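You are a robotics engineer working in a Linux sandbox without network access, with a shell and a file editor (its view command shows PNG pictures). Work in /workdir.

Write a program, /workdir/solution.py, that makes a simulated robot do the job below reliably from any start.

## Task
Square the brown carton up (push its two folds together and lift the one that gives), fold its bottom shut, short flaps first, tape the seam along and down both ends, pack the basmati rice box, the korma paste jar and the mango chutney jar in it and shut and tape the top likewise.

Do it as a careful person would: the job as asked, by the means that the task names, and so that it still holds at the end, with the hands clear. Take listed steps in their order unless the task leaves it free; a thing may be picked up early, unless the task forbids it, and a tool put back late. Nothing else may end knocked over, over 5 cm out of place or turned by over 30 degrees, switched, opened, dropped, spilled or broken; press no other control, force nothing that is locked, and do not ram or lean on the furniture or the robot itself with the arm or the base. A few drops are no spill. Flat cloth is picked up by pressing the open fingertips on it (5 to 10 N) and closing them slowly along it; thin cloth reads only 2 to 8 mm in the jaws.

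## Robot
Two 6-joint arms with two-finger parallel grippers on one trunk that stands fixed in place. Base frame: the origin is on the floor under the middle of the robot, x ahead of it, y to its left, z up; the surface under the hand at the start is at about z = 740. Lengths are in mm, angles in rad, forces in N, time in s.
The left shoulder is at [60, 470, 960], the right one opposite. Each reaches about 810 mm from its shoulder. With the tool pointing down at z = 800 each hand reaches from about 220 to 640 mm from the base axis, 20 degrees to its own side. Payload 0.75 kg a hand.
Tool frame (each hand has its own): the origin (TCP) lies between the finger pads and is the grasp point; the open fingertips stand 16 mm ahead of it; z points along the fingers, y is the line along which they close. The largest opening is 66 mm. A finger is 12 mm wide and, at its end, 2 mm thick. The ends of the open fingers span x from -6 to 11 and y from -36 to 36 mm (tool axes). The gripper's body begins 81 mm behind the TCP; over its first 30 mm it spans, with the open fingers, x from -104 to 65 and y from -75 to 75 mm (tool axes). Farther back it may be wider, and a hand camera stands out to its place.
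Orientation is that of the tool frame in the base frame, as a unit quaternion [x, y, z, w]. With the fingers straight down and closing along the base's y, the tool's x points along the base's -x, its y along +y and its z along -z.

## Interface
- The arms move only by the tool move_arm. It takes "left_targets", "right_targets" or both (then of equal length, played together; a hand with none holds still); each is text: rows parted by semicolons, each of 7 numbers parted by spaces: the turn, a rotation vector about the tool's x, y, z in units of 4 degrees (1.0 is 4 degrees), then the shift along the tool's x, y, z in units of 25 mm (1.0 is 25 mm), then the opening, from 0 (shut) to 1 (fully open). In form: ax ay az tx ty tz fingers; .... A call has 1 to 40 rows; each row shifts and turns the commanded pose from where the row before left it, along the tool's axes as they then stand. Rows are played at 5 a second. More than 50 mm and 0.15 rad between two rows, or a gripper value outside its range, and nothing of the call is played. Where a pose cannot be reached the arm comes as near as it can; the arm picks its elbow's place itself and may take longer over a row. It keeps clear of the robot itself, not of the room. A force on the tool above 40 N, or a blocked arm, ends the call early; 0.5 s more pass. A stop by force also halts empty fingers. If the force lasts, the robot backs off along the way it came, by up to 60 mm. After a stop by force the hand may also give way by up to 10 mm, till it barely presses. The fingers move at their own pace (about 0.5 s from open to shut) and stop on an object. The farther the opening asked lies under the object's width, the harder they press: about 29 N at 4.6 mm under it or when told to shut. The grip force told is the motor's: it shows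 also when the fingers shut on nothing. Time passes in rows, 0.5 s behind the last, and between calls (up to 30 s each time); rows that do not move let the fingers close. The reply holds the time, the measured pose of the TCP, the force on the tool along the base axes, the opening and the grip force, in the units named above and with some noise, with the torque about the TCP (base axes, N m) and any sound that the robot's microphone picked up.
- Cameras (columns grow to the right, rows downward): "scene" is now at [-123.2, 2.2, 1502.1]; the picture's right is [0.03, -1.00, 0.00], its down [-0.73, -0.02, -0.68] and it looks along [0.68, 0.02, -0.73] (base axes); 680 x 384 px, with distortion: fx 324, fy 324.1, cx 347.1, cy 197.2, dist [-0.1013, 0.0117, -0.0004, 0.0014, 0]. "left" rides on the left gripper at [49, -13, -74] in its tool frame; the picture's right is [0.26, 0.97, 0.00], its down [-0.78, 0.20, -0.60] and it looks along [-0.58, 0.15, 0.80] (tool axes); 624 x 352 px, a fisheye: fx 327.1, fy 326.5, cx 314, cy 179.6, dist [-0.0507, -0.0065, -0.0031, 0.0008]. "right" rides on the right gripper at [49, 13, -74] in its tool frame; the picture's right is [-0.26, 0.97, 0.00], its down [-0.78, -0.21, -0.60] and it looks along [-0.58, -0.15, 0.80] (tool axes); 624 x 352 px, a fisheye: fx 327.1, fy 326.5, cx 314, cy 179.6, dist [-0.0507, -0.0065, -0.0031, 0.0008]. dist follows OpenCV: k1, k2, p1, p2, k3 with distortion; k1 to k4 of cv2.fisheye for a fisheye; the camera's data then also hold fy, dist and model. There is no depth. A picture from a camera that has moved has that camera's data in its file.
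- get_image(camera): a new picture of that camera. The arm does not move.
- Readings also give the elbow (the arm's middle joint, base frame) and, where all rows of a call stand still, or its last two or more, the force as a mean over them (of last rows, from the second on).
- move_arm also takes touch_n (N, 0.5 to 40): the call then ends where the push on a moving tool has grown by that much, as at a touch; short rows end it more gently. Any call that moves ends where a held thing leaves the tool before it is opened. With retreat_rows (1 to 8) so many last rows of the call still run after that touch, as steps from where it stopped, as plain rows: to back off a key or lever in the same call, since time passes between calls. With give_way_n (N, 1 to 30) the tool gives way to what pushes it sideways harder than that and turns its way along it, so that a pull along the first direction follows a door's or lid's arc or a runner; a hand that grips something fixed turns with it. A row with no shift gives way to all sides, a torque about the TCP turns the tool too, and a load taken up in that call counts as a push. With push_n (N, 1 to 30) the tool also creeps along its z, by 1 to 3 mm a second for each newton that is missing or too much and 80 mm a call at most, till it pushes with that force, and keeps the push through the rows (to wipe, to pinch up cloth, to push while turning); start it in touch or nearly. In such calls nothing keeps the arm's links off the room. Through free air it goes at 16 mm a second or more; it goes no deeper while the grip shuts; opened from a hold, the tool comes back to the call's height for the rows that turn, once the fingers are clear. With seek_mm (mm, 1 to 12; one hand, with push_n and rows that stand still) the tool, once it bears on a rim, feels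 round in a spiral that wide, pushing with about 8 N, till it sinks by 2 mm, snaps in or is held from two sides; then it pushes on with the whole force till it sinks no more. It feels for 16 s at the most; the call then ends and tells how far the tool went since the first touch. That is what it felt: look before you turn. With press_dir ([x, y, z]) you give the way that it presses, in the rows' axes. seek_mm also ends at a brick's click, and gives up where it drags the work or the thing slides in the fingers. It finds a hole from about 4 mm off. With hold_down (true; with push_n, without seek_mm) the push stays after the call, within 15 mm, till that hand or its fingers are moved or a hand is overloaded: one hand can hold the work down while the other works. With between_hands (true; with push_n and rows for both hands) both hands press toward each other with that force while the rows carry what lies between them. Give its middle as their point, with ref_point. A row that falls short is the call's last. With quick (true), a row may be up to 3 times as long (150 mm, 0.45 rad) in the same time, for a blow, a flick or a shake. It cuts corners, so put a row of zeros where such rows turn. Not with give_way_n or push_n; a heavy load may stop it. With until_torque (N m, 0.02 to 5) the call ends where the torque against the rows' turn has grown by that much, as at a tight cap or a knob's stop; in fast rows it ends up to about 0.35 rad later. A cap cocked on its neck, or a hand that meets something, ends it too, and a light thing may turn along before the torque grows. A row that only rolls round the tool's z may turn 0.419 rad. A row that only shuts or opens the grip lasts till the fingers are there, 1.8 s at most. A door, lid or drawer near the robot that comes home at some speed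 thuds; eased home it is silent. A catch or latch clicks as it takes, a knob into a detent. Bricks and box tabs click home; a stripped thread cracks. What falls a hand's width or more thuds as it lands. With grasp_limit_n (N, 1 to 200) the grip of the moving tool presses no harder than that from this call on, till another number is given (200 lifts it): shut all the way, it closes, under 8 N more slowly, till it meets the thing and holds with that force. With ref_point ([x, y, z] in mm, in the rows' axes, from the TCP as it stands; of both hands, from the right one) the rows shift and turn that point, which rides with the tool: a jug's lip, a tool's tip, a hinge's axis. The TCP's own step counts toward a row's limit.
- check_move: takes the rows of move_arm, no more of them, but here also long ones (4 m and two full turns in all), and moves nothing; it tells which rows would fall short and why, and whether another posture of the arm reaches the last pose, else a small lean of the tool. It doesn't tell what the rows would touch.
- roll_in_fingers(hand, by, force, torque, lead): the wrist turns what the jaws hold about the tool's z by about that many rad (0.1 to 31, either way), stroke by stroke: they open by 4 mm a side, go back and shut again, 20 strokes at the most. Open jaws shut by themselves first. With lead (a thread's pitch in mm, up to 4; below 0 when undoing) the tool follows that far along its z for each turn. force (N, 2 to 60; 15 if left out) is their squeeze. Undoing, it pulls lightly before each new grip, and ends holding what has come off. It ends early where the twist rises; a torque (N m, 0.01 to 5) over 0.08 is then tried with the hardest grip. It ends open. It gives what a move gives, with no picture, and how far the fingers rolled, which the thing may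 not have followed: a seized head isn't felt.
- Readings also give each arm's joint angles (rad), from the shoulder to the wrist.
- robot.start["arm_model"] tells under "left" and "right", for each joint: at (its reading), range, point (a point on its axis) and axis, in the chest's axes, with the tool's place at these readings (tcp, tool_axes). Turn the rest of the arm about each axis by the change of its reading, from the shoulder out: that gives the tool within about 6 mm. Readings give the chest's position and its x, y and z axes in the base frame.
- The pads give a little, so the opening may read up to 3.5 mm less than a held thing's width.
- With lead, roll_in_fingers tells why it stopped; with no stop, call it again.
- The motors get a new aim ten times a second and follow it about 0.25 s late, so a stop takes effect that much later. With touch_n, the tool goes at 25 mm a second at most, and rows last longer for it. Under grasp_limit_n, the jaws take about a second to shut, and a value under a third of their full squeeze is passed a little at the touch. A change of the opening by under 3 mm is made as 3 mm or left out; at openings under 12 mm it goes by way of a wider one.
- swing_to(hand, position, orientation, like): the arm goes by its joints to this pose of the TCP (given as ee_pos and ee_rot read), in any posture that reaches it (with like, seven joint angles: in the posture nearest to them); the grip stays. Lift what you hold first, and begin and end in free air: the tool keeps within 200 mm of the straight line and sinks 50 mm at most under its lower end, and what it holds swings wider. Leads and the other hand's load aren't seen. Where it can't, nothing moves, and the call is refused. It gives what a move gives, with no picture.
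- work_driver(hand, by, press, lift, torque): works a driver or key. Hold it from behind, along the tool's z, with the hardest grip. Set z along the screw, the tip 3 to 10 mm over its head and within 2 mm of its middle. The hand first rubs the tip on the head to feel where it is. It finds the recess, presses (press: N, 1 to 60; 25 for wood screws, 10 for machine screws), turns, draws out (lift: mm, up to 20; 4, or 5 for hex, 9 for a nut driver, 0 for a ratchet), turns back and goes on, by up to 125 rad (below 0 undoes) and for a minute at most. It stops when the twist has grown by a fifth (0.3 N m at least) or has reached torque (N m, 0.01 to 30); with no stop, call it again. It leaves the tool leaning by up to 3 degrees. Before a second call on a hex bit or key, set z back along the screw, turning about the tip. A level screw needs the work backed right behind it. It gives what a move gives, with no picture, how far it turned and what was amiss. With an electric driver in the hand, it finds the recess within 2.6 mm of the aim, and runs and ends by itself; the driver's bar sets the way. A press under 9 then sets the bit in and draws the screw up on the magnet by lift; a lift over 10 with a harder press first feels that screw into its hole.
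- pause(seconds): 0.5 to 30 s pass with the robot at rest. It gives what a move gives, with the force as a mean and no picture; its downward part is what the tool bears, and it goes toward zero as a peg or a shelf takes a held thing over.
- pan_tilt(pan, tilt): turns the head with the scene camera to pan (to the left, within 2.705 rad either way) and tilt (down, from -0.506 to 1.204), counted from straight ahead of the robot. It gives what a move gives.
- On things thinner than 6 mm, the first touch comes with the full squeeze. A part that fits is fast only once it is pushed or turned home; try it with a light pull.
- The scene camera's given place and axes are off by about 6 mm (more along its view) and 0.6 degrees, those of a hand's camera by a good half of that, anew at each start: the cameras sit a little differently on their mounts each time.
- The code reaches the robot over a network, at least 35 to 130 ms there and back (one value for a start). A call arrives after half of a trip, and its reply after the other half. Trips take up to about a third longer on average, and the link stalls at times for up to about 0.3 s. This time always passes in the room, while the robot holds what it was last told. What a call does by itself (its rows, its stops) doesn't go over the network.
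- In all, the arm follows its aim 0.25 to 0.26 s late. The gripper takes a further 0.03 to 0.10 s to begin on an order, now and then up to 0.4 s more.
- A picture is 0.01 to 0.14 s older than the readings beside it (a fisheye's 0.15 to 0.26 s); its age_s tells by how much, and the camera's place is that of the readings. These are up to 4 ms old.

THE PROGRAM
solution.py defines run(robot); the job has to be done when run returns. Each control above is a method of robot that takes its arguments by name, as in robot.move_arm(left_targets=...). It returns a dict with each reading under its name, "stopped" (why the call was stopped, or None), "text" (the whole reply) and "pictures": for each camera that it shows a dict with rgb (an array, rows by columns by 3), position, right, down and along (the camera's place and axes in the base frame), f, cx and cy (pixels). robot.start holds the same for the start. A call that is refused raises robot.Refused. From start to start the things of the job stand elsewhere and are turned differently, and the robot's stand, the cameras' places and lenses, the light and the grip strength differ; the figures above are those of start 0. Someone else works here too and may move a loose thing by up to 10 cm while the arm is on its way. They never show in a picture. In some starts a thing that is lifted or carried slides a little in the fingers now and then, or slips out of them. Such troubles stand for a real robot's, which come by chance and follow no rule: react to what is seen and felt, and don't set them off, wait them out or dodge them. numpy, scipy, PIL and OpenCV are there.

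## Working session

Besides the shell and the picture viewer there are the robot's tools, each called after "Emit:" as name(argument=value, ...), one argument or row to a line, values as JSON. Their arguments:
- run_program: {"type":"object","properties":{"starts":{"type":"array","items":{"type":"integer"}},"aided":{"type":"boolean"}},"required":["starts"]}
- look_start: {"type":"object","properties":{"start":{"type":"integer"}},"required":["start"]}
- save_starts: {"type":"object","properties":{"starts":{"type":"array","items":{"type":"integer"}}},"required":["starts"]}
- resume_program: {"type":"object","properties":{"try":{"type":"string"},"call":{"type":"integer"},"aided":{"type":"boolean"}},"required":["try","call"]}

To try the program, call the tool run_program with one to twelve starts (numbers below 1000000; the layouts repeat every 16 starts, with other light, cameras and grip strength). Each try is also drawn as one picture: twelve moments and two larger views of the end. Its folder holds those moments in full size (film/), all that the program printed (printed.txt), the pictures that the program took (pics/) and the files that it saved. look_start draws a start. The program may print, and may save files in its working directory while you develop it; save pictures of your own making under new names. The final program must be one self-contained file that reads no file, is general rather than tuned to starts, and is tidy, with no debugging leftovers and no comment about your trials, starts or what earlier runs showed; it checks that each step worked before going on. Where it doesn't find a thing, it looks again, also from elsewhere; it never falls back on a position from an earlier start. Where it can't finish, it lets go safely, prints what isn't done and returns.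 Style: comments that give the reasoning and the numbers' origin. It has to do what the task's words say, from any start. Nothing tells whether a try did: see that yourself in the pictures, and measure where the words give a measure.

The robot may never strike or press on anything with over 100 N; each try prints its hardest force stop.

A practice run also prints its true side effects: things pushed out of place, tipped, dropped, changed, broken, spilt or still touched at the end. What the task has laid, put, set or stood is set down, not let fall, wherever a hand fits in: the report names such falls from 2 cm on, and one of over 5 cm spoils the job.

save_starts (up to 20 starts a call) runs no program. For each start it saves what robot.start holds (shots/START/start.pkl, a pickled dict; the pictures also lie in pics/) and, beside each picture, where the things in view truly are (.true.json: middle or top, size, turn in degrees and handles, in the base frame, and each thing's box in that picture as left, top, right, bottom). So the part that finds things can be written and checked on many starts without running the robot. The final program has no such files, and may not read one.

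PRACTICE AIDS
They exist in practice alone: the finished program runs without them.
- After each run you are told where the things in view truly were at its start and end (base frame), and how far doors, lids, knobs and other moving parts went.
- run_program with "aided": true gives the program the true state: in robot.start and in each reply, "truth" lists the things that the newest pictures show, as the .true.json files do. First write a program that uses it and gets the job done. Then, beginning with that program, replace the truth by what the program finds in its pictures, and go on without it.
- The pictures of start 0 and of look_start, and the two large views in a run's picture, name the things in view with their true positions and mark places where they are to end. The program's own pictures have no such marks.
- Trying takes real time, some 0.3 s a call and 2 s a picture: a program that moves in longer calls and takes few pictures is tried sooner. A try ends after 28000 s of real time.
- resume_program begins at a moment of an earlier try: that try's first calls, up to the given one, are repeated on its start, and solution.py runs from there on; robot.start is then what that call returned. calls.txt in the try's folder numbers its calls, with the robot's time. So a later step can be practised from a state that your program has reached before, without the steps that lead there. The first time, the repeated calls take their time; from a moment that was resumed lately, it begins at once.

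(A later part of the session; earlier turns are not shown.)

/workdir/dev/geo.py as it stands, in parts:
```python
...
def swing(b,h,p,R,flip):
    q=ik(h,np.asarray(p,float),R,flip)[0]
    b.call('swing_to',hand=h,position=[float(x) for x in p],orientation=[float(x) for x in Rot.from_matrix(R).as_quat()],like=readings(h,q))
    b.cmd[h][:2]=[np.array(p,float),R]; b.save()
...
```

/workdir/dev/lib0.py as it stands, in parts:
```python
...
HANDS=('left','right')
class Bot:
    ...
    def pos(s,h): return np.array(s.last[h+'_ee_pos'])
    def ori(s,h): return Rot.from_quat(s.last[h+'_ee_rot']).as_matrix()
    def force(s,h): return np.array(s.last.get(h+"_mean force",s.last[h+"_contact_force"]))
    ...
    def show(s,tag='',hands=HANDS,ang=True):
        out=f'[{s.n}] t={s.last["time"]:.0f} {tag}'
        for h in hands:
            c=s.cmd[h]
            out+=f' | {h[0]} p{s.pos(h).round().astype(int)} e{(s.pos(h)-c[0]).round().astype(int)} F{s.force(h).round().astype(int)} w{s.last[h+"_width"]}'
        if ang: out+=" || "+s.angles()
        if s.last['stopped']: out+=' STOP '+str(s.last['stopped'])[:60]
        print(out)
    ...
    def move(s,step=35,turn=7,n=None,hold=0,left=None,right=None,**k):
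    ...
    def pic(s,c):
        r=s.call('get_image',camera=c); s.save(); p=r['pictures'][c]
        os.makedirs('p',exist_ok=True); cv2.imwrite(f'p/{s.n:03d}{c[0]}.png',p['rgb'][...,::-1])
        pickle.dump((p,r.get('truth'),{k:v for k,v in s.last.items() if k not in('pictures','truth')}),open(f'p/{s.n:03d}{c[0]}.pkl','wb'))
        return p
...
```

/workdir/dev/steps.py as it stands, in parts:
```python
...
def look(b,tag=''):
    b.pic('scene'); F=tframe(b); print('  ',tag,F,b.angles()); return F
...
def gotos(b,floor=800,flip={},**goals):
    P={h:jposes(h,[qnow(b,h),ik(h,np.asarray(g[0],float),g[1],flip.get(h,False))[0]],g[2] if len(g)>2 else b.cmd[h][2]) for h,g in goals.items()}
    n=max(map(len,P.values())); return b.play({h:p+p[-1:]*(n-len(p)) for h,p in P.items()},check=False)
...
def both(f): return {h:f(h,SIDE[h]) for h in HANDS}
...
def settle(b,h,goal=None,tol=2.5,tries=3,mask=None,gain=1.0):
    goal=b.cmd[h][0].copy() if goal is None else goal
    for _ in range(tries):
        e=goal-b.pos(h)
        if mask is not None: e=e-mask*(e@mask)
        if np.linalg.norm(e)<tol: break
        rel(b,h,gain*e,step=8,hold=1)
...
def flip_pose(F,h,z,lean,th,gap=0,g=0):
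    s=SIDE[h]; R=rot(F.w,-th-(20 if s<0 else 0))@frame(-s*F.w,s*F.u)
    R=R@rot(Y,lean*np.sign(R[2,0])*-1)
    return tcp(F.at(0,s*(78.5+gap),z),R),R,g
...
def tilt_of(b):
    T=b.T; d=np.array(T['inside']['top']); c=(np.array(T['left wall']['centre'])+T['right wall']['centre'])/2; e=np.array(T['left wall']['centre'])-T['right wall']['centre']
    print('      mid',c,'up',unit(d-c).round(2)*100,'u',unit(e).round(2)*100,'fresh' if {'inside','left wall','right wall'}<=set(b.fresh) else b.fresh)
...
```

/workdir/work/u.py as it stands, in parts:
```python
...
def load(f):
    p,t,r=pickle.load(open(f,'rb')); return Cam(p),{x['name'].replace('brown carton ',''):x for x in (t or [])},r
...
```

```bash
cd /workdir; cat dev/steps.py; cat mk; ls runs | tail -5; cat dev/e.py
```

```text
SIDE={'left':1,'right':-1}
class Frame:
    def __init__(s,c,psi): s.c=V(c[0],c[1],0); s.psi=psi; s.u=V(-sd(psi),cd(psi),0); s.w=V(cd(psi),sd(psi),0)
    def at(s,u,w,z): return s.c+s.u*u+s.w*w+Z*z
    def __repr__(s): return f'c{s.c[:2]} psi{s.psi:.1f}'
def tframe(b,near=45):
    T=b.T; l=np.array(T['left wall']['centre']); r=np.array(T['right wall']['centre']); d=l-r
    psi=np.degrees(np.arctan2(-d[0],d[1])); psi=(psi-near+90)%180-90+near
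    t=T['inside']; p2=(t['yaw']+90-near+90)%180-90+near
    if 'left wall' in b.fresh and 'right wall' in b.fresh: return Frame((l+r)/2,psi)
    return Frame(t['top'],p2)
def look(b,tag=''):
    b.pic('scene'); F=tframe(b); print('  ',tag,F,b.angles()); return F
def pick_twist(h,p,R,want,flip=False):
    return min((R,R@rot(Z,180)),key=lambda Q:abs(ik(h,p,Q,flip)[0][5]-want))
def gotos(b,floor=800,flip={},**goals):
    P={h:jposes(h,[qnow(b,h),ik(h,np.asarray(g[0],float),g[1],flip.get(h,False))[0]],g[2] if len(g)>2 else b.cmd[h][2]) for h,g in goals.items()}
    n=max(map(len,P.values())); return b.play({h:p+p[-1:]*(n-len(p)) for h,p in P.items()},check=False)
def easy(h,p,R,axis=None,L=578):
    S=V(60,470*SIDE[h],960)
    if axis is None: axis=np.cross(-R[:,2],S-p)
    far=lambda Q:np.linalg.norm(p-HAND*Q[:,2]-S)
    for a in range(0,60):
        Q=min((rot(axis,a)@R,rot(axis,-a)@R),key=far)
        if far(Q)<=L: break
    return p,Q
def both(f): return {h:f(h,SIDE[h]) for h in HANDS}
def square(b,W):
    T=b.T; b.pic('scene'); th=T['left wall']['now']; C0=V(352,-50,0)
    for h in ('right','left'):
        f=T[h+' bottom flap']; a=unit(np.array(f['axis'])*[1,1,0]); G=np.array(f['pivot'])+62*Z
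        R=pick_twist(h,G,frame(-Z,np.cross(Z,a)),60)
        gotos(b,**{h:(G+45*Z,R,.6)}); b.move(**{h:(G,)},step=10,hold=1); b.move(**{h:(None,None,0)},hold=4)
        if h=='right': b.move(right=(C0-110*Y+G[2]*Z,),step=10,hold=1); b.pic('scene')
    b.show('pinched'); F=tframe(b,0); th=T['left wall']['now']+F.psi; R0={h:b.cmd[h][1] for h in HANDS}; z=b.cmd['left'][0][2]
    def go(psi,shear):
        G=Frame(C0+(W.c-C0)*psi/W.psi,psi); b.move(**both(lambda h,s:(G.at(110*s,0,z),rot(Z,psi+shear-th)@R0[h])),turn=4,step=12,hold=1); b.show((psi,shear))
    go(0,90); go(0,135); go(W.psi/2,135-W.psi/2); go(W.psi,92)
    b.move(**both(lambda h,s:(None,None,.6)),hold=3); b.move(**both(lambda h,s:easy(h,b.cmd[h][0]+45*Z,b.cmd[h][1],b.cmd[h][1][:,1])),step=12,hold=1)
def short_pose(b,F,h,zh,a,out=0,up=0,r=58):
    s=SIDE[h]; L=25 if s>0 else 10; R=frame(-Z*cd(L)-s*F.u*sd(L),F.u*np.sign(F.u@b.cmd[h][1][:,1])); R=R if s>0 else rot(F.u,-18)@R
    return tcp(F.at(s*(110-r*sd(a)+5*cd(a)+out),0,zh+r*cd(a)+5*sd(a)+up),R),R,0
def fold_short(b,F,zh,top=125):
    for k in (dict(a=0,out=25,up=40),dict(a=0,out=25)): b.move(**both(lambda h,s:short_pose(b,F,h,zh,**k)),hold=1)
    for a in list(range(20,top,20))+[top]: b.move(**both(lambda h,s:short_pose(b,F,h,zh,a)),step=8)
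    b.show('short')
    b.move(**both(lambda h,s:short_pose(b,F,h,zh,90,0,70)),step=10,hold=1)
def crease(b,F,h,zh):
    s=SIDE[h]; R=frame(-Z,F.u*np.sign(F.u@b.cmd[h][1][:,1]))
    P=lambda op,d,gap:(*easy(h,F.at(s*(113.5+gap-op/2),0,zh+16-d),R,F.u,585),op/66)
    b.move(**{h:P(58,-60,10)},hold=1)
    for k in ((58,0,10),(58,35,10),(45,45,6),(30,48,3),(12,48,2)): b.move(**{h:P(*k)},step=8,hold=2)
    b.show('crease',[h])
    b.move(**{h:P(58,40,10)},step=8,hold=2); b.move(**{h:P(58,-60,10)},step=15)
def long_pose(F,h,zh,a,out=0,up=0,r=60,u0=10):
    s=SIDE[h]; lean=s*unit(F.u+F.w*.8); R=frame(-Z*cd(30)-lean*sd(30),np.cross(Z,lean))
    if R[:,0]@lean>0: R=R@rot(Z,180)
    return tcp(F.at(s*u0,s*(75-r*sd(a)+6*cd(a)+out),zh+r*cd(a)+6*sd(a)+up),R),R,0
def fold_long(b,F,zh):
    gotos(b,**both(lambda h,s:long_pose(F,h,zh,0,25,50))); b.move(**both(lambda h,s:long_pose(F,h,zh,0,25)),hold=1)
    for a in (0,20,40,60,75,90,100): b.move(**both(lambda h,s:long_pose(F,h,zh,a)),step=8)
    b.show('long'); b.pic('scene'); b.call('pause',seconds=10); b.save()
    b.move(**both(lambda h,s:long_pose(F,h,zh,50,0,30)),step=10); b.move(**both(lambda h,s:long_pose(F,h,zh,0,0,50)))

def leaning(d,deg,y=None):
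    R=frame(-Z*cd(deg)-d*sd(deg),np.cross(Z,d) if y is None else y)
    return R@rot(Z,180) if R[:,0]@d>0 else R
AL=45
RO=rot(Y,-AL)@V(186,41,0)
def gun_pose(F,u,z,phi,w=0,sag=0):
    gx=-Z*cd(phi)+F.u*sd(phi); R=frame(F.w,np.cross(F.w,gx))@rot(Y,AL)
    return F.at(u,w,z)-R@RO,R
def true_roller(b,F):
    g=b.T['red tape gun']; C=np.array(g['centre']); d=np.array(g['handles'][0])-C
    e=unit(-d); gz=unit(-F.w+e*(e@F.w)); gx=rot(gz,-10.36)@e; gy=np.cross(gz,gx)
    return C+138*gx-55*gy
def calib(b,F):
    b.pic('scene'); RO[:]=b.ori('right').T@(true_roller(b,F)-b.pos('right')); b.mem['RO']=RO.copy(); print('RO',rot(Y,AL)@RO)
def gun_true(b,F):
    g=b.T['red tape gun']; C=np.array(g['centre']); d=np.array(g['handles'][0])-C
    ang=np.degrees(np.arctan2(-(d@F.u),d[2]))+np.degrees(np.arctan2(17,93))
    gx=-Z*cd(ang)+F.u*sd(ang); gy=-Z*sd(ang)-F.u*cd(ang); r=C+138*gx-55*gy-F.c; t=b.T['inside']
    print('      phi %.0f roller u%.0f w%.0f z%.0f (C w%.0f H w%.0f)'%(ang,r@F.u,r@F.w-(d@F.w)*138/93,r[2],(C-F.c)@F.w,(C+d-F.c)@F.w),'' if 'red tape gun' in b.fresh else 'OLD','box',(np.array(t['top'])-F.c)@np.column_stack([F.u,F.w,Z]),t['yaw']+90)
GUNPTS=[rot(Y,-AL)@x for x in [V(186,43,0),V(201,58,29),V(201,58,-29),V(201,15,29),V(201,15,-29),V(-102,0,0),V(86,-78,29),V(86,-78,-29),V(140,-24,29),V(32,-24,29)]]
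def settle(b,h,goal=None,tol=2.5,tries=3,mask=None,gain=1.0):
    goal=b.cmd[h][0].copy() if goal is None else goal
    for _ in range(tries):
        e=goal-b.pos(h)
        if mask is not None: e=e-mask*(e@mask)
        if np.linalg.norm(e)<tol: break
        rel(b,h,gain*e,step=8,hold=1)
def roller(b,F): return (b.pos('right')+b.ori('right')@RO-F.c)@np.column_stack([F.u,F.w,Z])
def hold_seam(b,F,zt):
    R=leaning(F.u,30)@rot(Z,180)
    gotos(b,left=(tcp(F.at(72,0,zt+75),R),R,1)); settle(b,'left',mask=Z)
    b.move(left=(b.cmd['left'][0]-82*Z,),step=8,hold=1); b.move(left=(None,None,.66),hold=2)
def take_gun(b,F):
    gotos(b,right=(V(420,-450,1000),DOWN,1)); b.pic('right')
    g=b.T['red tape gun']; Rz=rot(Z,g['yaw']); H=np.array(g['handles'][0]); G=H+Rz@V(46,4,-1); R=Rz@rot(Z,180)@DOWN@rot(Y,45)
    gotos(b,right=(G+60*Z,R,.8)); settle(b,'right',mask=Z); rel(b,'right',-60*Z,step=10,hold=1)
    b.move(right=(None,None,0),hold=4); b.show('gun',['right'],0); b.mem['gun']=(b.pos('right'),R); rel(b,'right',[0,0,200],step=12,hold=1)
class Roll:
    def __init__(s,b,F): s.b=b; s.F=F; s.off=b.mem.setdefault('off',V(0,0,0)); RO[:]=b.mem.get('RO',RO)
    def go(s,u,z,phi,pic=True,**k):
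        b,F,off=s.b,s.F,s.off
        b.move(right=gun_pose(F,u+off[0],z+off[2],phi,w=off[1],sag=0),**k); s.say((u,z,phi),pic)
        return V(u,0,z)-roller(b,F)
    def say(s,tag,pic=True):
        b,F=s.b,s.F
        if pic: b.pic('scene'); print(b.n,tag,'read',roller(b,F),b.force('right').round(),b.last['right_width'],end=''); gun_true(b,F)
    def push(s,du,dz=0,dphi=0,d=-Z,n=3,dw=0,step=5):
        b,F=s.b,s.F; p,R,_=b.cmd['right']; Q=rot(F.w,dphi)@R; q=p+R@RO+F.u*du+Z*dz+F.w*dw-Q@RO; p0=b.pos('right')
        r=b.move(right=(q,Q),step=step,turn=3,push_n=n,press_dir=[float(x) for x in R.T@d]); s.say(('push',du,dz,dphi))
def hold_side(b,F,zt):
    rel(b,'left',45*Z,step=12); R=leaning(F.w,45)@rot(Z,180)
    b.move(left=(tcp(F.at(45,52,zt+35),R),R,1),step=10,hold=1); settle(b,'left',mask=Z); rel(b,'left',-42*Z,step=8,hold=1)

def nudge(b,F,du=0,dw=0,dz=0,dphi=0,push=None,step=5,hold=0,yaw=0,N=4,turn=3):
    p,R,_=b.cmd['right']; Q=rot(Z,yaw)@rot(F.w,dphi)@R; q=p+R@RO+F.u*du+Z*dz+F.w*dw-Q@RO
    k=dict(push_n=N,press_dir=[float(x) for x in (rot(F.w,dphi/2)@R).T@unit(push)]) if push is not None else {}
    b.move(right=(q,Q),step=step,turn=turn,hold=hold,**k)
    if push is not None: b.cmd['right'][0]=b.pos('right')+8*unit(push); b.save()
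def place(b,F,u,z,tries=2):
    for _ in range(tries):
        e=V(u,0,z)-roller(b,F)
        if np.linalg.norm(e)>3: nudge(b,F,*e,step=8,hold=1)
def tape1(b,F,zt):
    say=Roll(b,F).say
    p,R=gun_pose(F,-185,zt-20,25); jmove(b,'right',ik('right',p,R)[0],pts=GUNPTS,hold=1,floor=790); calib(b,F)
    place(b,F,-150,zt-52); say('start')
    nudge(b,F,du=-88-roller(b,F)[0],hold=1); say('wall')
    for _ in range(12):
        r=roller(b,F); say('up',False)
        if r[2]>zt+8: break
        nudge(b,F,dz=min(30,zt+14-r[2]),dw=-.5*r[1],step=4)
    say('over'); nudge(b,F,dphi=-15); nudge(b,F,dz=-10,push=-Z,step=3); say('down')
    for u in (-104,-45,15):
        r=roller(b,F); nudge(b,F,du=u-r[0],dw=-.7*r[1],push=-Z,step=6); say(u)
def tape2(b,F,zt):
    say=Roll(b,F).say
    for u in (65,108):
        r=roller(b,F); nudge(b,F,du=u-r[0],dw=-.7*r[1],push=-Z,step=6); say(u)
    nudge(b,F,dz=22,du=10,hold=1); say('lift'); nudge(b,F,du=128-roller(b,F)[0],dphi=-40,hold=1); say('turned')
    nudge(b,F,dphi=-25,dz=zt-20-roller(b,F)[2],hold=1); say('placed')
    nudge(b,F,du=-10,push=-F.u,step=3); say('wall')
    for z in (-35,-50,-68): r=roller(b,F); nudge(b,F,dz=zt+z-r[2],dw=-.5*r[1],push=-F.u,step=4); say(z)
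    nudge(b,F,du=25,hold=1); say('off')
    for k in range(4):
        b.move(right=(b.cmd['right'][0]+16*Z,rot(F.w,8)@b.cmd['right'][1]),turn=3,hold=1); say('away')
    b.move(right=(b.cmd['right'][0]+70*Z-40*F.u,rot(F.w,25)@b.cmd['right'][1]),turn=3,hold=1)

def replace(b,W,zh):
    """pinch both long flaps and put the carton at W"""
    F=look(b,'replace'); z=zh+58
    def pose(F,h,s,up,g):
        R=frame(-Z*cd(20)-s*F.u*sd(20),F.w*np.sign(F.w@b.cmd[h][1][:,1]))
        return F.at(s*85,s*76.5,z+up),R,g
    gotos(b,**both(lambda h,s:pose(F,h,s,50,.6))); b.move(**both(lambda h,s:pose(F,h,s,0,.6)),step=10,hold=1)
    b.move(**both(lambda h,s:(None,None,0)),hold=4); G=F
    for _ in range(2):
        F=look(b,'pinched'); G=Frame(G.c+W.c-F.c,G.psi+W.psi-F.psi); b.move(**both(lambda h,s:pose(G,h,s,0,0)),step=8,turn=3,hold=1)
    b.move(**both(lambda h,s:(None,None,.6)),hold=3); b.move(**both(lambda h,s:(b.cmd[h][0]+50*Z,)),step=12,hold=1)
def poke_pose(F,h,zh,u,z,lean):
    s=SIDE[h]; x=rot(Z,45)@(-s*F.u); R=rot(F.w,-s*lean)@frame(-Z,np.cross(-Z,x))
    return (*easy(h,tcp(F.at(s*u,0,zh+z),R),R,L=585),0)
def fold_short2(b,F,zh):
    gotos(b,**both(lambda h,s:poke_pose(F,h,zh,140,100,10)))
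    for k in ((140,50,10),(75,45,20),(62,0,20),(72,-28,12),(103,-35,0),(75,-20,10),(75,95,15)):
        b.move(**both(lambda h,s:poke_pose(F,h,zh,*k)),step=8,turn=4,hold=2 if k[0]==103 else 0); b.pic('scene'); b.show(k); print('      ',tframe(b))
def fold_short2(b,F,zh):
    arc=lambda a,r,lean:(110-r*sd(a)+6*cd(a),r*cd(a)+6*sd(a),lean)
    gotos(b,**both(lambda h,s:poke_pose(F,h,zh,140,105,15)))
    go=lambda k,hold=0:b.move(**both(lambda h,s:poke_pose(F,h,zh,*k)),step=8,turn=4,hold=hold)
    go((140,64,20))
    for k in ((20,64,20),(45,62,20),(70,60,20),(95,58,20),(120,55,14),(145,50,6),(165,46,0),(190,46,0)):
        go(arc(*k),2 if k[0]==190 else 0)
        if k[0] in (45,95,145,190): b.pic('scene'); b.show(k); print('      ',tframe(b))
    for k in (arc(150,46,4),arc(115,50,12),(65,30,15),(75,95,15)): go(k)
def flip_pose(F,h,z,lean,th,gap=0,g=0):
    s=SIDE[h]; R=rot(F.w,-th-(20 if s<0 else 0))@frame(-s*F.w,s*F.u)
    R=R@rot(Y,lean*np.sign(R[2,0])*-1)
    return tcp(F.at(0,s*(78.5+gap),z),R),R,g
def put_gun(b):
    p,R=b.mem['gun']; jmove(b,'right',ik('right',p+200*Z,R)[0],pts=GUNPTS,hold=1,floor=790)
    b.move(right=(p+30*Z,),step=12,hold=1); settle(b,'right',mask=Z); rel(b,'right',-28*Z,step=5,hold=1); b.show('gun down',['right'])
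    b.move(right=(None,None,.8),hold=3); rel(b,'right',80*Z,step=12)
def tilt_of(b):
    T=b.T; d=np.array(T['inside']['top']); c=(np.array(T['left wall']['centre'])+T['right wall']['centre'])/2; e=np.array(T['left wall']['centre'])-T['right wall']['centre']
    print('      mid',c,'up',unit(d-c).round(2)*100,'u',unit(e).round(2)*100,'fresh' if {'inside','left wall','right wall'}<=set(b.fresh) else b.fresh)
def flip(b,F):
    P=lambda *a:both(lambda h,s:flip_pose(F,h,*a))
    b.move(right=(None,None,0)); swing(b,'right',*flip_pose(F,'right',960,15,0,50)[:2],True); gotos(b,left=flip_pose(F,'left',985,25,0,40)); b.move(**P(860,25,0,25),step=15,hold=1)
    for h in HANDS: settle(b,h,flip_pose(F,h,852,25,0,15)[0])
    off={h:b.cmd[h][0]-flip_pose(F,h,852,25,0,15)[0] for h in HANDS}; print(off,b.n)
    def go(*a,**k):
        G=P(*a); b.move(**{h:(G[h][0]+off[h],*G[h][1:]) for h in HANDS},**k); b.pic('scene'); b.show(a,ang=False); tilt_of(b)
    sq=dict(push_n=9,between_hands=True)
    go(852,25,0,-5,step=5,hold=10,**sq)
    go(900,25,0,-5,step=5,**sq); go(945,0,0,-5,turn=3,**sq)
    for th in (60,120,180): go(945,0,th,-5,turn=6,**sq)
    go(860,28,180,-5,step=8,turn=3,**sq); go(800,28,180,-5,step=5,hold=2,**sq)
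    go(804,28,180,50,step=8); go(950,28,180,80,step=15)
#!/bin/bash
# mk exp.py [run call]
cd /workdir
if [ -n "$2" ]; then r=$(basename $(ls -d runs/$2* | head -1)); echo "RESUME=('$r',$3)" > solution.py; else echo "RESUME=None" > solution.py; fi
cat ${LIB:-dev/lib0.py dev/geo.py dev/steps.py} $1 >> solution.py
cat >> solution.py <<'EOT'
_run=run
def run(robot):
    import sys,traceback
    old=sys.stdout; sys.stdout=open('log.txt','w',buffering=1)
    try: _run(robot)
    except Exception: traceback.print_exc(file=sys.stdout)
    sys.stdout=old
EOT
python3 -m py_compile solution.py
066_start10
067_start10
068_start10
069_start10
070_start10
def run(robot):
    b=Bot(robot); zt=919; F=look(b)
    flip(b,F); F=look(b,'flipped')
```

```bash
cd /workdir; cat runs/070_start10/log.txt | cut -c1-260; echo; cat runs/069_start10/log.txt | cut -c1-260; echo; cat runs/025*/log.txt | cut -c1-220 | head -40; tail -25 runs/025*/solution.py | head -20
```

```text
    c[361. -59.] psi58.9 bbf=89 btf=2 fbf=89 ftf=1 lbf=90 ltf=-1 lw=89 rtf=1 rw=89
{'left': array([ 2.9, -2.8, -0.8]), 'right': array([2.9, 3.9, 4.6])} 195
[197] t=312 (852, 25, 0, -5) | l p[435  29 858] e[26 16  0] F[-1 13  3] w0.0 | r p[ 314 -119  852] e[ -2  10 -11] F[-12 -15   4] w0.0
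      mid [368.5 -38.5 866. ] up [ -3.   1. 100.] u [-68.  73.   0.] fresh
[199] t=315 (900, 25, 0, -5) | l p[446  29 890] e[ 36  15 -16] F[15  7 -6] w0.0 | r p[ 311 -101  883] e[ -5  28 -28] F[-14 -12 -12] w0.0
      mid [376.  -34.5 875.5] up [ -2.  -3. 100.] u [-56.  83.   6.] fresh
[201] t=318 (945, 0, 0, -5) | l p[446  16 948] e[36  1  4] F[15  6  3] w0.0 | r p[302 -72 938] e[-16  59 -12] F[-19  -8   5] w0.0
      mid [366.5 -24.  938. ] up [  3. -25.  97.] u [-31.  91.  28.] fresh
[203] t=319 (945, 0, 60, -5) | l p[450  16 951] e[0 0 0] F[-3  2  0] w0.0 | r p[301 -72 932] e[0 0 0] F[ 1  0 -2] w0.0 STOP stopped in row 6 (left hand): the arm was blocked; the comma
      mid [376.  -17.5 871.5] up [  0.  -1. 100.] u [-33.  94.   5.] fresh
[205] t=323 (945, 0, 120, -5) | l p[397 -11 957] e[-13 -26  12] F[ 1 10 11] w0.0 | r p[355 -94 949] e[38 37 -1] F[ -8 -10   4] w0.0
      mid [378. -44. 868.] up [  0.   5. 100.] u [-47.  89.   0.] fresh
[207] t=326 (945, 0, 180, -5) | l p[381 -45 980] e[-30 -60  36] F[-8 16 23] w0.0 | r p[365 -66 955] e[48 66  5] F[-6 -9  6] w0.0
      mid [405.5 -94.5 866. ] up [ -3.   3. 100.] u [-47.  88.   0.] fresh
[209] t=329 (860, 28, 180, -5) | l p[394 -51 951] e[0 0 0] F[ 5 -2  6] w0.0 | r p[391 -58 943] e[0 0 0] F[3 4 3] w0.0 STOP stopped in row 10 (left hand): the force on the tool passed 
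      mid [424. -86. 865.] up [  0.   5. 100.] u [-47.  89.   0.] fresh
[211] t=332 (800, 28, 180, -5) | l p[400 -50 949] e[0 0 0] F[-1  2  5] w0.0 | r p[395 -58 944] e[0 0 0] F[1 0 2] w0.0 STOP stopped in row 15 (left hand): the force on the tool passed 
      mid [428. -84. 864.] up [  0.   4. 100.] u [-47.  89.   0.] fresh
[213] t=336 (804, 28, 180, 50) | l p[395 -29 934] e[0 0 0] F[-5  5  0] w0.0 | r p[350 -97 933] e[0 0 0] F[-1 -2  0] w0.0 STOP stopped in row 16 (right hand): the force on the tool passed
      mid [417.5 -91.5 867. ] up [ -3.   3. 100.] u [-44.  90.   0.] fresh
[215] t=339 (950, 28, 180, 80) | l p[453  87 945] e[  0   1 -12] F[ 2 -2 -6] w0.0 | r p[ 275 -199  963] e[2 2 1] F[ 4  8 -4] w0.0
      mid [423. -89. 866.] up [ -2.   4. 100.] u [-44.  90.   0.] fresh
   flipped c[423. -89.] psi26.1 bbf=89 btf=8 fbf=89 ftf=-4 lbf=90 ltf=-1 lw=89 rw=89

    c[360. -58.] psi59.0 bbf=89 btf=2 fbf=89 ftf=1 lbf=90 ltf=-1 lw=89
{'left': array([ 3.9, -3.2, -0.7]), 'right': array([3. , 4.1, 4.7])}
[196] t=308 beside | l p[415  33 863] e[-4  2  0] F[-10   7   3] w65.9 | r p[ 303 -149  864] e[-2 -4 -4] F[-3 -6  2] w65.9 || bbf=89 btf=2 fbf=89 ftf=1 lbf=90 ltf=-1 lw=89
[198] t=311 (857, 25, 0, 0) | l p[423  32 862] e[11 13 -1] F[-7 12  3] w65.9 | r p[ 314 -135  860] e[ 1 -3 -8] F[ -8 -12   4] w65.5 || bbf=89 btf=2 fbf=89 ftf=1 lbf=90 ltf=-1 lw=89
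      inside  {'top': [369.0, -46.0, 914.0], 'yaw': -30.0}
[200] t=313 (920, 10, 0, 0) | l p[436  36 910] e[ 24  16 -12] F[14  7 -4] w65.9 | r p[ 326 -129  911] e[ 12   5 -17] F[-5 -9 -6] w65.9 || bbf=89 btf=1 fbf=89 ftf=1 lbf=90 ltf=-1 lw=89
      inside  {'top': [378.0, -42.0, 935.0], 'yaw': -28.0}
[202] t=314 (920, 0, 0, 0) | l p[437  35 917] e[24 15 -2] F[-3 16  3] w65.9 | r p[ 329 -128  916] e[14  7 -8] F[ -9 -14   7] w65.9 || bbf=89 btf=1 fbf=89 ftf=1 lbf=90 ltf=-1 lw=89
      inside  {'top': [378.0, -43.0, 944.0], 'yaw': -29.0}
[204] t=317 (920, 0, 60, 0) | l p[438  32 924] e[25 13  5] F[ 0 11  6] w65.2 | r p[ 319 -121  916] e[ 4 14 -8] F[ -7 -10   3] w65.9 || bbf=89 btf=4 fbf=89 ftf=1 lbf=90 ltf=-1 lw=89 rbf=90
      inside  {'top': [382.0, -45.0, 937.0], 'yaw': -33.0}
[206] t=320 (920, 0, 120, 0) | l p[437  32 919] e[24 12  0] F[-4 13  4] w65.9 | r p[ 318 -120  915] e[  4  15 -10] F[-10 -11   0] w65.5 || bbf=89 btf=1 fbf=89 ftf=1 lbf=90 ltf=-1 lw=89
      inside  {'top': [420.0, -59.0, 932.0], 'yaw': -33.0}
[208] t=323 (920, 0, 180, 0) | l p[438  31 920] e[25 11  1] F[8 7 1] w65.9 | r p[ 318 -120  914] e[  4  15 -10] F[-10 -13   6] w65.2 || bbf=89 btf=1 fbf=89 ftf=1 lbf=90 ltf=-1 lw=89 rbf=90 rtf=1 rw=89
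      inside  {'top': [408.0, -38.0, 972.0], 'yaw': -29.0}
[210] t=326 (850, 28, 180, 0) | l p[436  30 842] e[ 25  12 -15] F[10  8 -4] w65.9 | r p[ 319 -112  844] e[  6  20 -18] F[-10 -10  -6] w65.2 || bbf=89 btf=1 fbf=89 ftf=1 lbf=90 ltf=1 lw=89 rbf=90 rtf=1 rw=89
      inside  {'top': [387.0, -30.0, 856.0], 'yaw': 42.0}
[212] t=329 (792, 28, 180, 0) | l p[437  28 801] e[26 10  2] F[-1 14  6] w65.9 | r p[ 317 -111  795] e[ 4 21 -9] F[-11 -10   8] w65.2 || bbf=89 btf=1 fbf=89 ftf=1 lbf=90 ltf=1 lw=89 rbf=90 rw=89
      inside  {'top': [388.0, -30.0, 852.0], 'yaw': 39.0}
[214] t=331 (796, 28, 180, 40) | l p[411  27 798] e[-21 -26  -5] F[ 6 -4 -2] w65.9 | r p[ 306 -141  798] e[14 25 -9] F[  2   6 -10] w65.9 || bbf=89 btf=1 fbf=89 ftf=1 lbf=90 ltf=1 lw=89 rbf=90 rw=89
      inside  {'top': [368.0, -50.0, 852.0], 'yaw': 50.0}
[216] t=334 (950, 28, 180, 80) | l p[432  60 941] e[-21 -26 -16] F[ 4 -2 -6] w65.9 | r p[ 285 -176  955] e[13 24 -7] F[ 1  2 -8] w65.9 || bbf=89 btf=1 fbf=89 ftf=1 lbf=90 lw=89 rbf=90 rtf=1 rw=89
      inside  {'top': [368.0, -50.0, 852.0], 'yaw': 50.0}
   flipped c[402.5 -79. ] psi-36.9 bbf=89 btf=1 fbf=89 ftf=1 lbf=90 lw=89 rbf=90 rtf=1 rw=89

[[-0.1 -0.6  0.8]
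 [-1.   0.  -0.1]
 [ 0.  -0.8 -0.6]] (array([ 67.9,  23.9, 124.6, -79.6,  47.7,  47.8]), array([ 126.4, -306.7, 1210. ])) (array([  67.9,   23.9,  124.6,  -79.6,   47.7, -132.2]), array([ 126.4, -306.7, 1210. ]))
[35] t=46  | l p[400 201 994] e[ 0  1 -6] F[ 2 -1 -4] w65.5 | r p[ 289 -175  905] e[-4 -6 -1] F[-2 -8  1] w65.9 || lw=32 rw=32
[36] t=48  | l p[400 201 994] e[ 0  1 -6] F[ 2 -1 -4] w65.5 | r p[ 289 -172  840] e[-4 -3  6] F[0 2 3] w65.9 || lw=32 rw=32
[38] t=50  | l p[400 201 994] e[ 0  1 -6] F[ 2 -1 -4] w65.5 | r p[ 332 -178  831] e[-7 -6  2] F[-4 -7  4] w65.9 || lw=32 rw=32
[40] t=52  | l p[400 201 994] e[ 0  1 -6] F[ 2 -1 -4] w65.5 | r p[ 333 -178  831] e[-5 -6  2] F[-3 -6  4] w4.3 || bbf=-12 btf=-1 ltf=-2 lw=2 rw=2
      inside  {'top': [426.0, -24.0, 861.0], 'yaw': -92.0}
      back bottom flap  {'centre': [361.0, -172.0, 816.0], 'handles': [[333.0, -206.0, 830.0]], 'axis': [-0.04, -1.0, 0.0], 'pivot': [395.0, -173.0, 798.0], 'now': -11.8}
[42] t=54 p50 | r p[ 343 -177  891] e[-5 -4 -8] F[ 0  0 -6] w3.2 || bbf=-11 btf=-1 ftf=2 ltf=-2 lw=2 rw=2
      inside  {'top': [443.0, -26.0, 896.0], 'yaw': -92.0}
      back bottom flap  {'centre': [368.0, -174.0, 869.0], 'handles': [[346.0, -208.0, 890.0]], 'axis': [-0.04, -1.0, 0.0], 'pivot': [396.0, -174.0, 843.0], 'now': -11.4}
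[44] t=56 p65 | r p[ 364 -177  960] e[-4 -3 -9] F[-1 -2 -5] w2.5 || bbf=-7 btf=-1 ltf=-2 lw=2 rw=2
      inside  {'top': [463.0, -31.0, 927.0], 'yaw': -91.0}
      back bottom flap  {'centre': [383.0, -179.0, 931.0], 'handles': [[368.0, -213.0, 959.0]], 'axis': [-0.03, -1.0, 0.03], 'pivot': [400.0, -180.0, 897.0], 'now': -6.9}
[46] t=58 p90 | r p[ 404 -180 1037] e[-4 -3 -2] F[-11  -9  -6] w2.5 || bbf=-2 btf=-1 ftf=1 lw=26 rtf=1 rw=26
      inside  {'top': [418.0, -53.0, 953.0], 'yaw': -91.0}
      back bottom flap  {'centre': [407.0, -186.0, 1000.0], 'handles': [[405.0, -221.0, 1031.0]], 'axis': [-0.02, -1.0, 0.03], 'pivot': [408.0, -187.0, 962.0], 'now': -2.3}
    return b.play({h:P+P[-1:]*hold},check=False)
def run(robot):
    b=Bot(robot); T=b.T; b.pic('scene')
    Rz=rot(Z,T['inside']['yaw']+90); u=Rz@Y; w=Rz@X
    f=T['back bottom flap']; piv=np.array(f['pivot']); G=piv-58*w-0*u
    b.move(left=(b.cmd['left'][0]+30*u+50*Z,)); b.move(left=([400,200,1000],DOWN,1))
    def ori(g):
        a=np.cos(np.radians(g))*w-np.sin(np.radians(g))*Z; n=np.cross(u,a)
        return frame(a,n)
    R=ori(40); print(R,ik('right',G,R),ik('right',G,R@rot(Z,180)))
    b.move(right=([380,-300,980],))
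    b.move(right=(G-45*w+80*Z,R,1),turn=6); b.show()
    b.move(right=(G-45*w+8*Z,),hold=2); b.show(); b.pic('right')
    b.move(right=(G+3*Z,),step=10,hold=2); b.show(); b.pic('right')
    b.move(right=(None,None,0),hold=4); b.show(); b.pic('scene'); brief(b,'inside','back bottom flap')
    G=b.cmd['right'][0]
    for p,dz,dx in ((50,70,10),(65,140,30),(90,210,70)):
        b.move(right=(G+dz*Z+dx*w,ori(p)),step=15,turn=4,hold=1); b.show(f'p{p}',['right']); b.pic('scene'); brief(b,'inside','back bottom flap')
_run=run
def run(robot):
```

```bash
cd /workdir; cat runs/070_start10/printed.txt | tail -12 | cut -c1-300; ls runs/070_start10; cat work/u.py; cat work/dry.py; python3 - <<'E'
import json
T=json.load(open('/workdir/shots/10/pics/000_scene.true.json'))
for t in (T if isinstance(T,list) else T['things']):
    if 'carton' in t['name']: print({k:v for k,v in t.items() if k!='box'})
E
```

```text
calls.txt
film
film.png
log.txt
p
pics
printed.txt
solution.py
state
import sys,pickle,glob
RESUME=None
exec(open('/workdir/dev/lib0.py').read()); exec(open('/workdir/dev/geo.py').read())
def load(f):
    p,t,r=pickle.load(open(f,'rb')); return Cam(p),{x['name'].replace('brown carton ',''):x for x in (t or [])},r
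def ortho(c,o,ex,ey,xr,yr,s):
    xs=np.arange(xr[0],xr[1],1/s); ys=np.arange(yr[1],yr[0],-1/s)
    P=o+xs[None,:,None]*ex+ys[:,None,None]*ey; uv=c.proj(P).astype(np.float32)
    im=cv2.remap(c.rgb[...,::-1],uv[...,0],uv[...,1],cv2.INTER_CUBIC).copy()
    return im
def grid(im,xr,yr,s,d=20):
    for x in range(int(np.ceil(xr[0]/d))*d,int(xr[1]),d):
        u=int((x-xr[0])*s); cv2.line(im,(u,0),(u,im.shape[0]),(255,255,0),1) if 0 else None; cv2.putText(im,str(x),(u-10,12),0,.4,(255,255,0),1)
        for y in range(int(np.ceil(yr[0]/d))*d,int(yr[1]),d):
            v=int((yr[1]-y)*s); cv2.circle(im,(u,v),1,(255,255,0),-1); cv2.putText(im,str(y),(2,v+4),0,.4,(255,255,0),1)
    return im
exec(open('/workdir/dev/steps.py').read())
"""kinematic dry run of dev/e.py: the arms go exactly where told, the truth stays as given"""
import sys
exec(open('/workdir/work/u.py').read())
class Dry(Bot):
    def __init__(s,run,call):
        s.__dict__.update(pickle.load(open(glob.glob(f'/workdir/runs/{run}*/state/{call}.pkl')[0],'rb'))); s.fresh=[]
    def save(s): pass
    def pic(s,c): s.n+=1
    def call(s,name,**k): s.n+=1; return dict(stopped=None,text='')
    def play(s,plans,check=True,**k):
        for h,p in plans.items():
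            bad=limits(h,[s.cmd[h]]+p,s.last[h+'_joint angles'][5]<0)
            if bad and check: raise RuntimeError(f'{h} path: {bad}')
            s.cmd[h]=list(p[-1]); q=ik(h,*p[-1][:2],s.last[h+'_joint angles'][5]<0)[0]
            s.last[h+'_ee_pos']=p[-1][0].copy(); s.last[h+'_ee_rot']=Rot.from_matrix(p[-1][1]).as_quat(); s.last[h+'_joint angles']=readings(h,q)
        s.n+=1; return dict(stopped=None,text='')
{'name': 'brown carton', 'centre': [445.0, -55.0, 742.0], 'size': [220.0, 101.0, 4.0], 'yaw': -90.0, 'tilt': 0, 'foot_top_z': [740.0, 743.0]}
{'name': 'brown carton inside', 'top': [400.0, -55.0, 818.0], 'size': [208.0, 138.0], 'yaw': -90.0}
{'name': 'brown carton left bottom flap', 'centre': [360.0, -20.0, 748.0], 'handles': [[330.0, -44.0, 749.0]], 'moves': 'turns', 'axis': [0.0, -1.0, 0.03], 'pivot': [398.0, -20.0, 748.0], 'now': 0.0, 'shut_open': [90.0, 0.0]}
{'name': 'brown carton front bottom flap', 'centre': [356.0, -55.0, 742.0], 'handles': [[326.0, -19.0, 742.0]], 'moves': 'turns', 'axis': [0.0, 1.0, 0.0], 'pivot': [394.0, -55.0, 742.0], 'now': 0.0, 'shut_open': [90.0, 0.0]}
{'name': 'brown carton left wall', 'centre': [445.0, -20.0, 748.0], 'moves': 'turns', 'axis': [-1.0, 0.0, 0.0], 'pivot': [445.0, -95.0, 749.0], 'now': 2.0, 'shut_open': [90.0, 0.0]}
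{'name': 'brown carton back bottom flap', 'centre': [356.0, -205.0, 751.0], 'handles': [[326.0, -240.0, 751.0]], 'moves': 'turns', 'axis': [0.0, -1.0, 0.0], 'pivot': [394.0, -205.0, 751.0], 'now': 0.0, 'shut_open': [90.0, 0.0]}
{'name': 'brown carton back wall', 'centre': [445.0, -205.0, 751.0], 'moves': 'turns', 'axis': [-1.0, 0.0, 0.0], 'pivot': [445.0, -315.0, 749.0], 'now': 178.0, 'shut_open': [90.0, 0.0]}
{'name': 'brown carton left top flap', 'centre': [530.0, -20.0, 748.0], 'handles': [[560.0, -20.0, 748.0]], 'moves': 'turns', 'axis': [0.0, 1.0, -0.03], 'pivot': [492.0, -20.0, 748.0], 'now': 0.0, 'shut_open': [90.0, 0.0]}
{'name': 'brown carton front top flap', 'centre': [534.0, -55.0, 742.0], 'handles': [[564.0, -55.0, 742.0]], 'moves': 'turns', 'axis': [0.0, -1.0, 0.0], 'pivot': [496.0, -55.0, 742.0], 'now': 0.0, 'shut_open': [90.0, 0.0]}
{'name': 'brown carton back top flap', 'centre': [534.0, -205.0, 751.0], 'handles': [[564.0, -205.0, 751.0]], 'moves': 'turns', 'axis': [0.0, 1.0, 0.0], 'pivot': [496.0, -205.0, 751.0], 'now': 0.0, 'shut_open': [90.0, 0.0]}
```

```bash
cd /workdir; cat > dev/e.py <<'E'
def flip(b,F,g=.3,sq=-13,z0=848):
    P=lambda *a:both(lambda h,s:flip_pose(F,h,*a,g))
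    swing(b,'right',*flip_pose(F,'right',960,15,0,50)[:2],True); gotos(b,left=flip_pose(F,'left',985,25,0,40,g)); b.move(**P(z0+8,25,0,25),step=15,hold=1)
    for h in HANDS: settle(b,h,flip_pose(F,h,z0,25,0,15)[0])
    off={h:b.cmd[h][0]-flip_pose(F,h,z0,25,0,15)[0] for h in HANDS}; print(off,b.n)
    def go(*a,**k):
        G=P(*a); b.move(**{h:(G[h][0]+off[h],*G[h][1:]) for h in HANDS},**k); b.pic('scene'); b.show(a,ang=False); tilt_of(b)
        print('        tips',[((b.pos(h)+16*b.ori(h)[:,2]-F.c)@np.column_stack([F.u,F.w,Z])) for h in HANDS],[b.force(h)@F.w for h in HANDS])
    go(z0,25,0,sq,step=5,hold=2)
    go(z0+25,15,0,sq,step=5,turn=3); go(910,0,0,sq,turn=3)
    for th in (60,120,180): go(910,0,th,sq,turn=6)
    go(850,25,180,sq,step=8,turn=3); go(806,25,180,sq,step=5,hold=2)
    go(810,25,180,40,step=8); go(950,28,180,80,step=15)
def run(robot):
    b=Bot(robot); zt=919; F=look(b)
    flip(b,F); F=look(b,'flipped')
E
./mk dev/e.py 068 187
```

```text
(no output)
```

Emit:
resume_program(
  try="068_start10",
  call=187,
  aided=true,
)

```text
start 10: the program ran to its end; ended at 329 s after 24 calls; force stops 0; side effects: none; picture: runs/071_start10/film.png
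truly, at the start (base frame, mm): brown carton middle [445.0, -55.0, 742.0], turned -90.0 degrees; basmati rice box middle [572.0, 280.0, 773.0], turned 40.0 degrees; brown carton inside top [400.0, -55.0, 818.0], turned -90.0 degrees; korma paste jar middle [610.0, 165.0, 773.0], turned 123.0 degrees; mango chutney jar middle [447.0, 241.0, 773.0], turned -113.0 degrees; brown carton left bottom flap middle [360.0, -20.0, 748.0], turned to 0.0 degrees (shut 90.0, open 0.0); brown carton front bottom flap middle [356.0, -55.0, 742.0], turned to 0.0 degrees (shut 90.0, open 0.0); lid middle [447.0, 241.0, 802.0], turned -113.0 degrees; brown carton left wall middle [445.0, -20.0, 748.0], turned to 2.0 degrees (shut 90.0, open 0.0); brown carton back bottom flap middle [356.0, -205.0, 751.0], turned to 0.0 degrees (shut 90.0, open 0.0); brown carton back wall middle [445.0, -205.0, 751.0], turned to 178.0 degrees (shut 90.0, open 0.0); brown carton left top flap middle [530.0, -20.0, 748.0], turned to 0.0 degrees (shut 90.0, open 0.0); brown carton front top flap middle [534.0, -55.0, 742.0], turned to 0.0 degrees (shut 90.0, open 0.0); gold star middle [445.0, 395.0, 777.0], turned -90.0 degrees; brown carton back top flap middle [534.0, -205.0, 751.0], turned to 0.0 degrees (shut 90.0, open 0.0); wooden bead middle [380.0, 456.0, 752.0], turned 90.0 degrees
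truly, at the end (base frame, mm): brown carton middle [309.0, -112.0, 866.0], turned -35.0 degrees; basmati rice box middle [572.0, 280.0, 773.0], turned 40.0 degrees; brown carton inside top [352.0, -49.0, 911.0], turned -35.0 degrees; mango chutney jar middle [447.0, 241.0, 773.0], turned -113.0 degrees; brown carton front top flap middle [309.0, -112.0, 778.0], turned to 0.7 degrees (shut 90.0, open 0.0); brown carton back top flap middle [398.0, 12.0, 778.0], turned to 1.1 degrees (shut 90.0, open 0.0); brown carton back wall middle [398.0, 13.0, 866.0], turned to 91.3 degrees (shut 90.0, open 0.0); brown carton front bottom flap middle [330.0, -81.0, 918.0], turned to 88.9 degrees (shut 90.0, open 0.0); brown carton back bottom flap middle [377.0, -19.0, 918.0], turned to 89.1 degrees (shut 90.0, open 0.0); brown carton right top flap middle [445.0, -113.0, 782.0], turned to 0.9 degrees (shut 90.0, open 0.0); brown carton right wall middle [446.0, -113.0, 866.0], turned to 88.7 degrees (shut 90.0, open 0.0); brown carton left top flap middle [261.0, 14.0, 782.0], turned to -1.3 degrees (shut 90.0, open 0.0); brown carton left bottom flap middle [292.0, -9.0, 913.0], turned to 89.6 degrees (shut 90.0, open 0.0); brown carton left wall middle [261.0, 14.0, 866.0], turned to 88.7 degrees (shut 90.0, open 0.0); lid middle [447.0, 241.0, 802.0], turned -113.0 degrees; carton leaflet middle [732.0, -130.0, 873.0], turned -90.0 degrees
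truly, parts that move: brown carton left bottom flap turns from 90 (shut) to 0 (open) degrees: 0 at the start, 0 to 89.6 on the way, 89.6 at the end; brown carton front bottom flap turns from 90 (shut) to 0 (open) degrees: 0 at the start, 0 to 88.9 on the way, 88.9 at the end; brown carton left wall turns from 90 (shut) to 0 (open) degrees: 2 at the start, 2 to 88.7 on the way, 88.7 at the end; brown carton back bottom flap turns from 90 (shut) to 0 (open) degrees: 0 at the start, 0 to 89.1 on the way, 89.1 at the end; brown carton back wall turns from 90 (shut) to 0 (open) degrees: 178 at the start, 91.3 to 178 on the way, 91.3 at the end; brown carton left top flap turns from 90 (shut) to 0 (open) degrees: 0 at the start, -1.3 to 0 on the way, -1.3 at the end; brown carton front top flap turns from 90 (shut) to 0 (open) degrees: 0 at the start, 0 to 0.8 on the way, 0.7 at the end; brown carton back top flap turns from 90 (shut) to 0 (open) degrees: 0 at the start, -1.2 to 2 on the way, 1.1 at the end
```

```bash
cd /workdir; cat $(ls -dt runs/*/|head -1)log.txt | cut -c1-230
```

```text
    c[361. -59.] psi58.9 bbf=89 btf=2 fbf=89 ftf=1 lbf=90 ltf=-1 lw=89 rtf=1 rw=89
{'left': array([ 5.5, -3.1, -0.9]), 'right': array([2.3, 3.5, 4.9])} 194
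[196] t=310 (848, 25, 0, -13) | l p[428  30 852] e[21 24 -2] F[-6 14  4] w20.2 | r p[ 316 -132  848] e[ -4  -9 -11] F[ -9 -14   5] w19.4
      mid [365.5 -44.  866. ] up [ -3.   2. 100.] u [-83.  56.   0.] fresh
        tips [array([-12.1,  97. , 845.4]), array([ -1.4, -71.8, 841.5])] [np.float64(8.803626296126168), np.float64(-17.06980895820555)]
[198] t=311 (873, 15, 0, -13) | l p[435  31 876] e[26 24  0] F[1 9 3] w19.8 | r p[ 315 -124  875] e[-5  0 -7] F[-4 -3  6] w19.4
      mid [365.5 -38.5 870.5] up [ -3.   1. 100.] u [-78.  62.   0.] fresh
        tips [array([-17.3, 100. , 872.1]), array([  4.7, -64.2, 870.4])] [np.float64(7.911869290861399), np.float64(-4.70396916594374)]
[200] t=313 (910, 0, 0, -13) | l p[432  28 909] e[23 20  0] F[-6 12  4] w20.2 | r p[ 317 -127  907] e[-4 -2 -8] F[-5 -5  5] w19.4
      mid [364.  -41.  907.5] up [  0.  -2. 100.] u [-79.  61.   5.] fresh
        tips [array([-16.4,  94.9, 908.7]), array([  2. , -65. , 906.6])] [np.float64(7.407235752589193), np.float64(-7.104098998150061)]
[202] t=316 (910, 0, 60, -13) | l p[431  26 913] e[23 19  3] F[7 3 2] w19.4 | r p[ 316 -127  906] e[-5 -1 -9] F[-5 -6  5] w19.8
      mid [363.  -42.5 906. ] up [-31.  37.  87.] u [-71.  56. -44.] fresh
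        tips [array([-17. ,  93.5, 912.7]), array([  3.4, -65.1, 905.8])] [np.float64(6.052036144508361), np.float64(-7.738903025093189)]
[204] t=319 (910, 0, 120, -13) | l p[434  28 913] e[26 21  4] F[5 7 3] w20.5 | r p[ 315 -126  905] e[ -6  -1 -10] F[-5 -7  2] w19.8
      mid [366.  -42.5 907.5] up [-33.  34.  88.] u [-75.  49. -44.] fresh
        tips [array([-18.5,  96.7, 913.2]), array([  4.4, -65.4, 904.2])] [np.float64(8.3897554684478), np.float64(-8.66257854744302)]
[206] t=322 (910, 0, 180, -13) | l p[437  30 914] e[29 23  5] F[-1  9  6] w19.8 | r p[ 317 -128  904] e[ -4  -2 -11] F[-4 -5 -6] w19.4
      mid [371.  -42.5 910. ] up [-32.  35.  88.] u [-81.  41. -41.] fresh
        tips [array([-20.2,  99.9, 913.8]), array([  2.5, -65.6, 903.5])] [np.float64(7.23783580157909), np.float64(-6.091265606847542)]
[208] t=324 (850, 25, 180, -13) | l p[425  26 843] e[ 17  20 -13] F[ 9  2 -5] w20.2 | r p[ 314 -132  845] e[ -6  -9 -16] F[ -4  -8 -10] w19.4
      mid [358. -42. 866.] up [ -2.   2. 100.] u [-81.  58.   0.] fresh
        tips [array([-11.1,  91.4, 835.9]), array([  0. , -72.4, 837.8])] [np.float64(6.296328705438722), np.float64(-8.762435360670029)]
[210] t=327 (806, 25, 180, -13) | l p[425  26 814] e[17 20  2] F[-3 10  4] w20.2 | r p[ 314 -130  808] e[ -6  -8 -10] F[-6 -9  7] w19.4
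      mid [359. -42. 866.] up [ -2.   2. 100.] u [-82.  57.   0.] fresh
        tips [array([-11.1,  91.7, 806.8]), array([  0.9, -71. , 800.8])] [np.float64(6.660806073717302), np.float64(-10.38992310053237)]
    >> right hand out of reach, approached as far as the arm can: row 7 (row 7: the arm would meet the robot's body; short by 7.0 mm and 0.0 rad)
Traceback (most recent call last):
  File "solution.py", line 422, in run
    try: _run(robot)
         ~~~~^^^^^^^
  File "solution.py", line 417, in run
    flip(b,F); F=look(b,'flipped')
    ~~~~^^^^^
  File "solution.py", line 414, in flip
    go(810,25,180,40,step=8); go(950,28,180,80,step=15)
    ~~^^^^^^^^^^^^^^^^^^^^^^
  File "solution.py", line 408, in go
    G=P(*a); b.move(**{h:(G[h][0]+off[h],*G[h][1:]) for h in HANDS},**k); b.pic('scene'); b.show(a,ang=False); tilt_of(b)
             ~~~~~~^^^^^^^^^^^^^^^^^^^^^^^^^^^^^^^^^^^^^^^^^^^^^^^^^^^^^
  File "solution.py", line 81, in move
    return s.play(plans,**k)
           ~~~~~~^^^^^^^^^^^
  File "solution.py", line 60, in play
    s.save(); raise RuntimeError('fell short')
              ^^^^^^^^^^^^^^^^^^^^^^^^^^^^^^^^
RuntimeError: fell short
```

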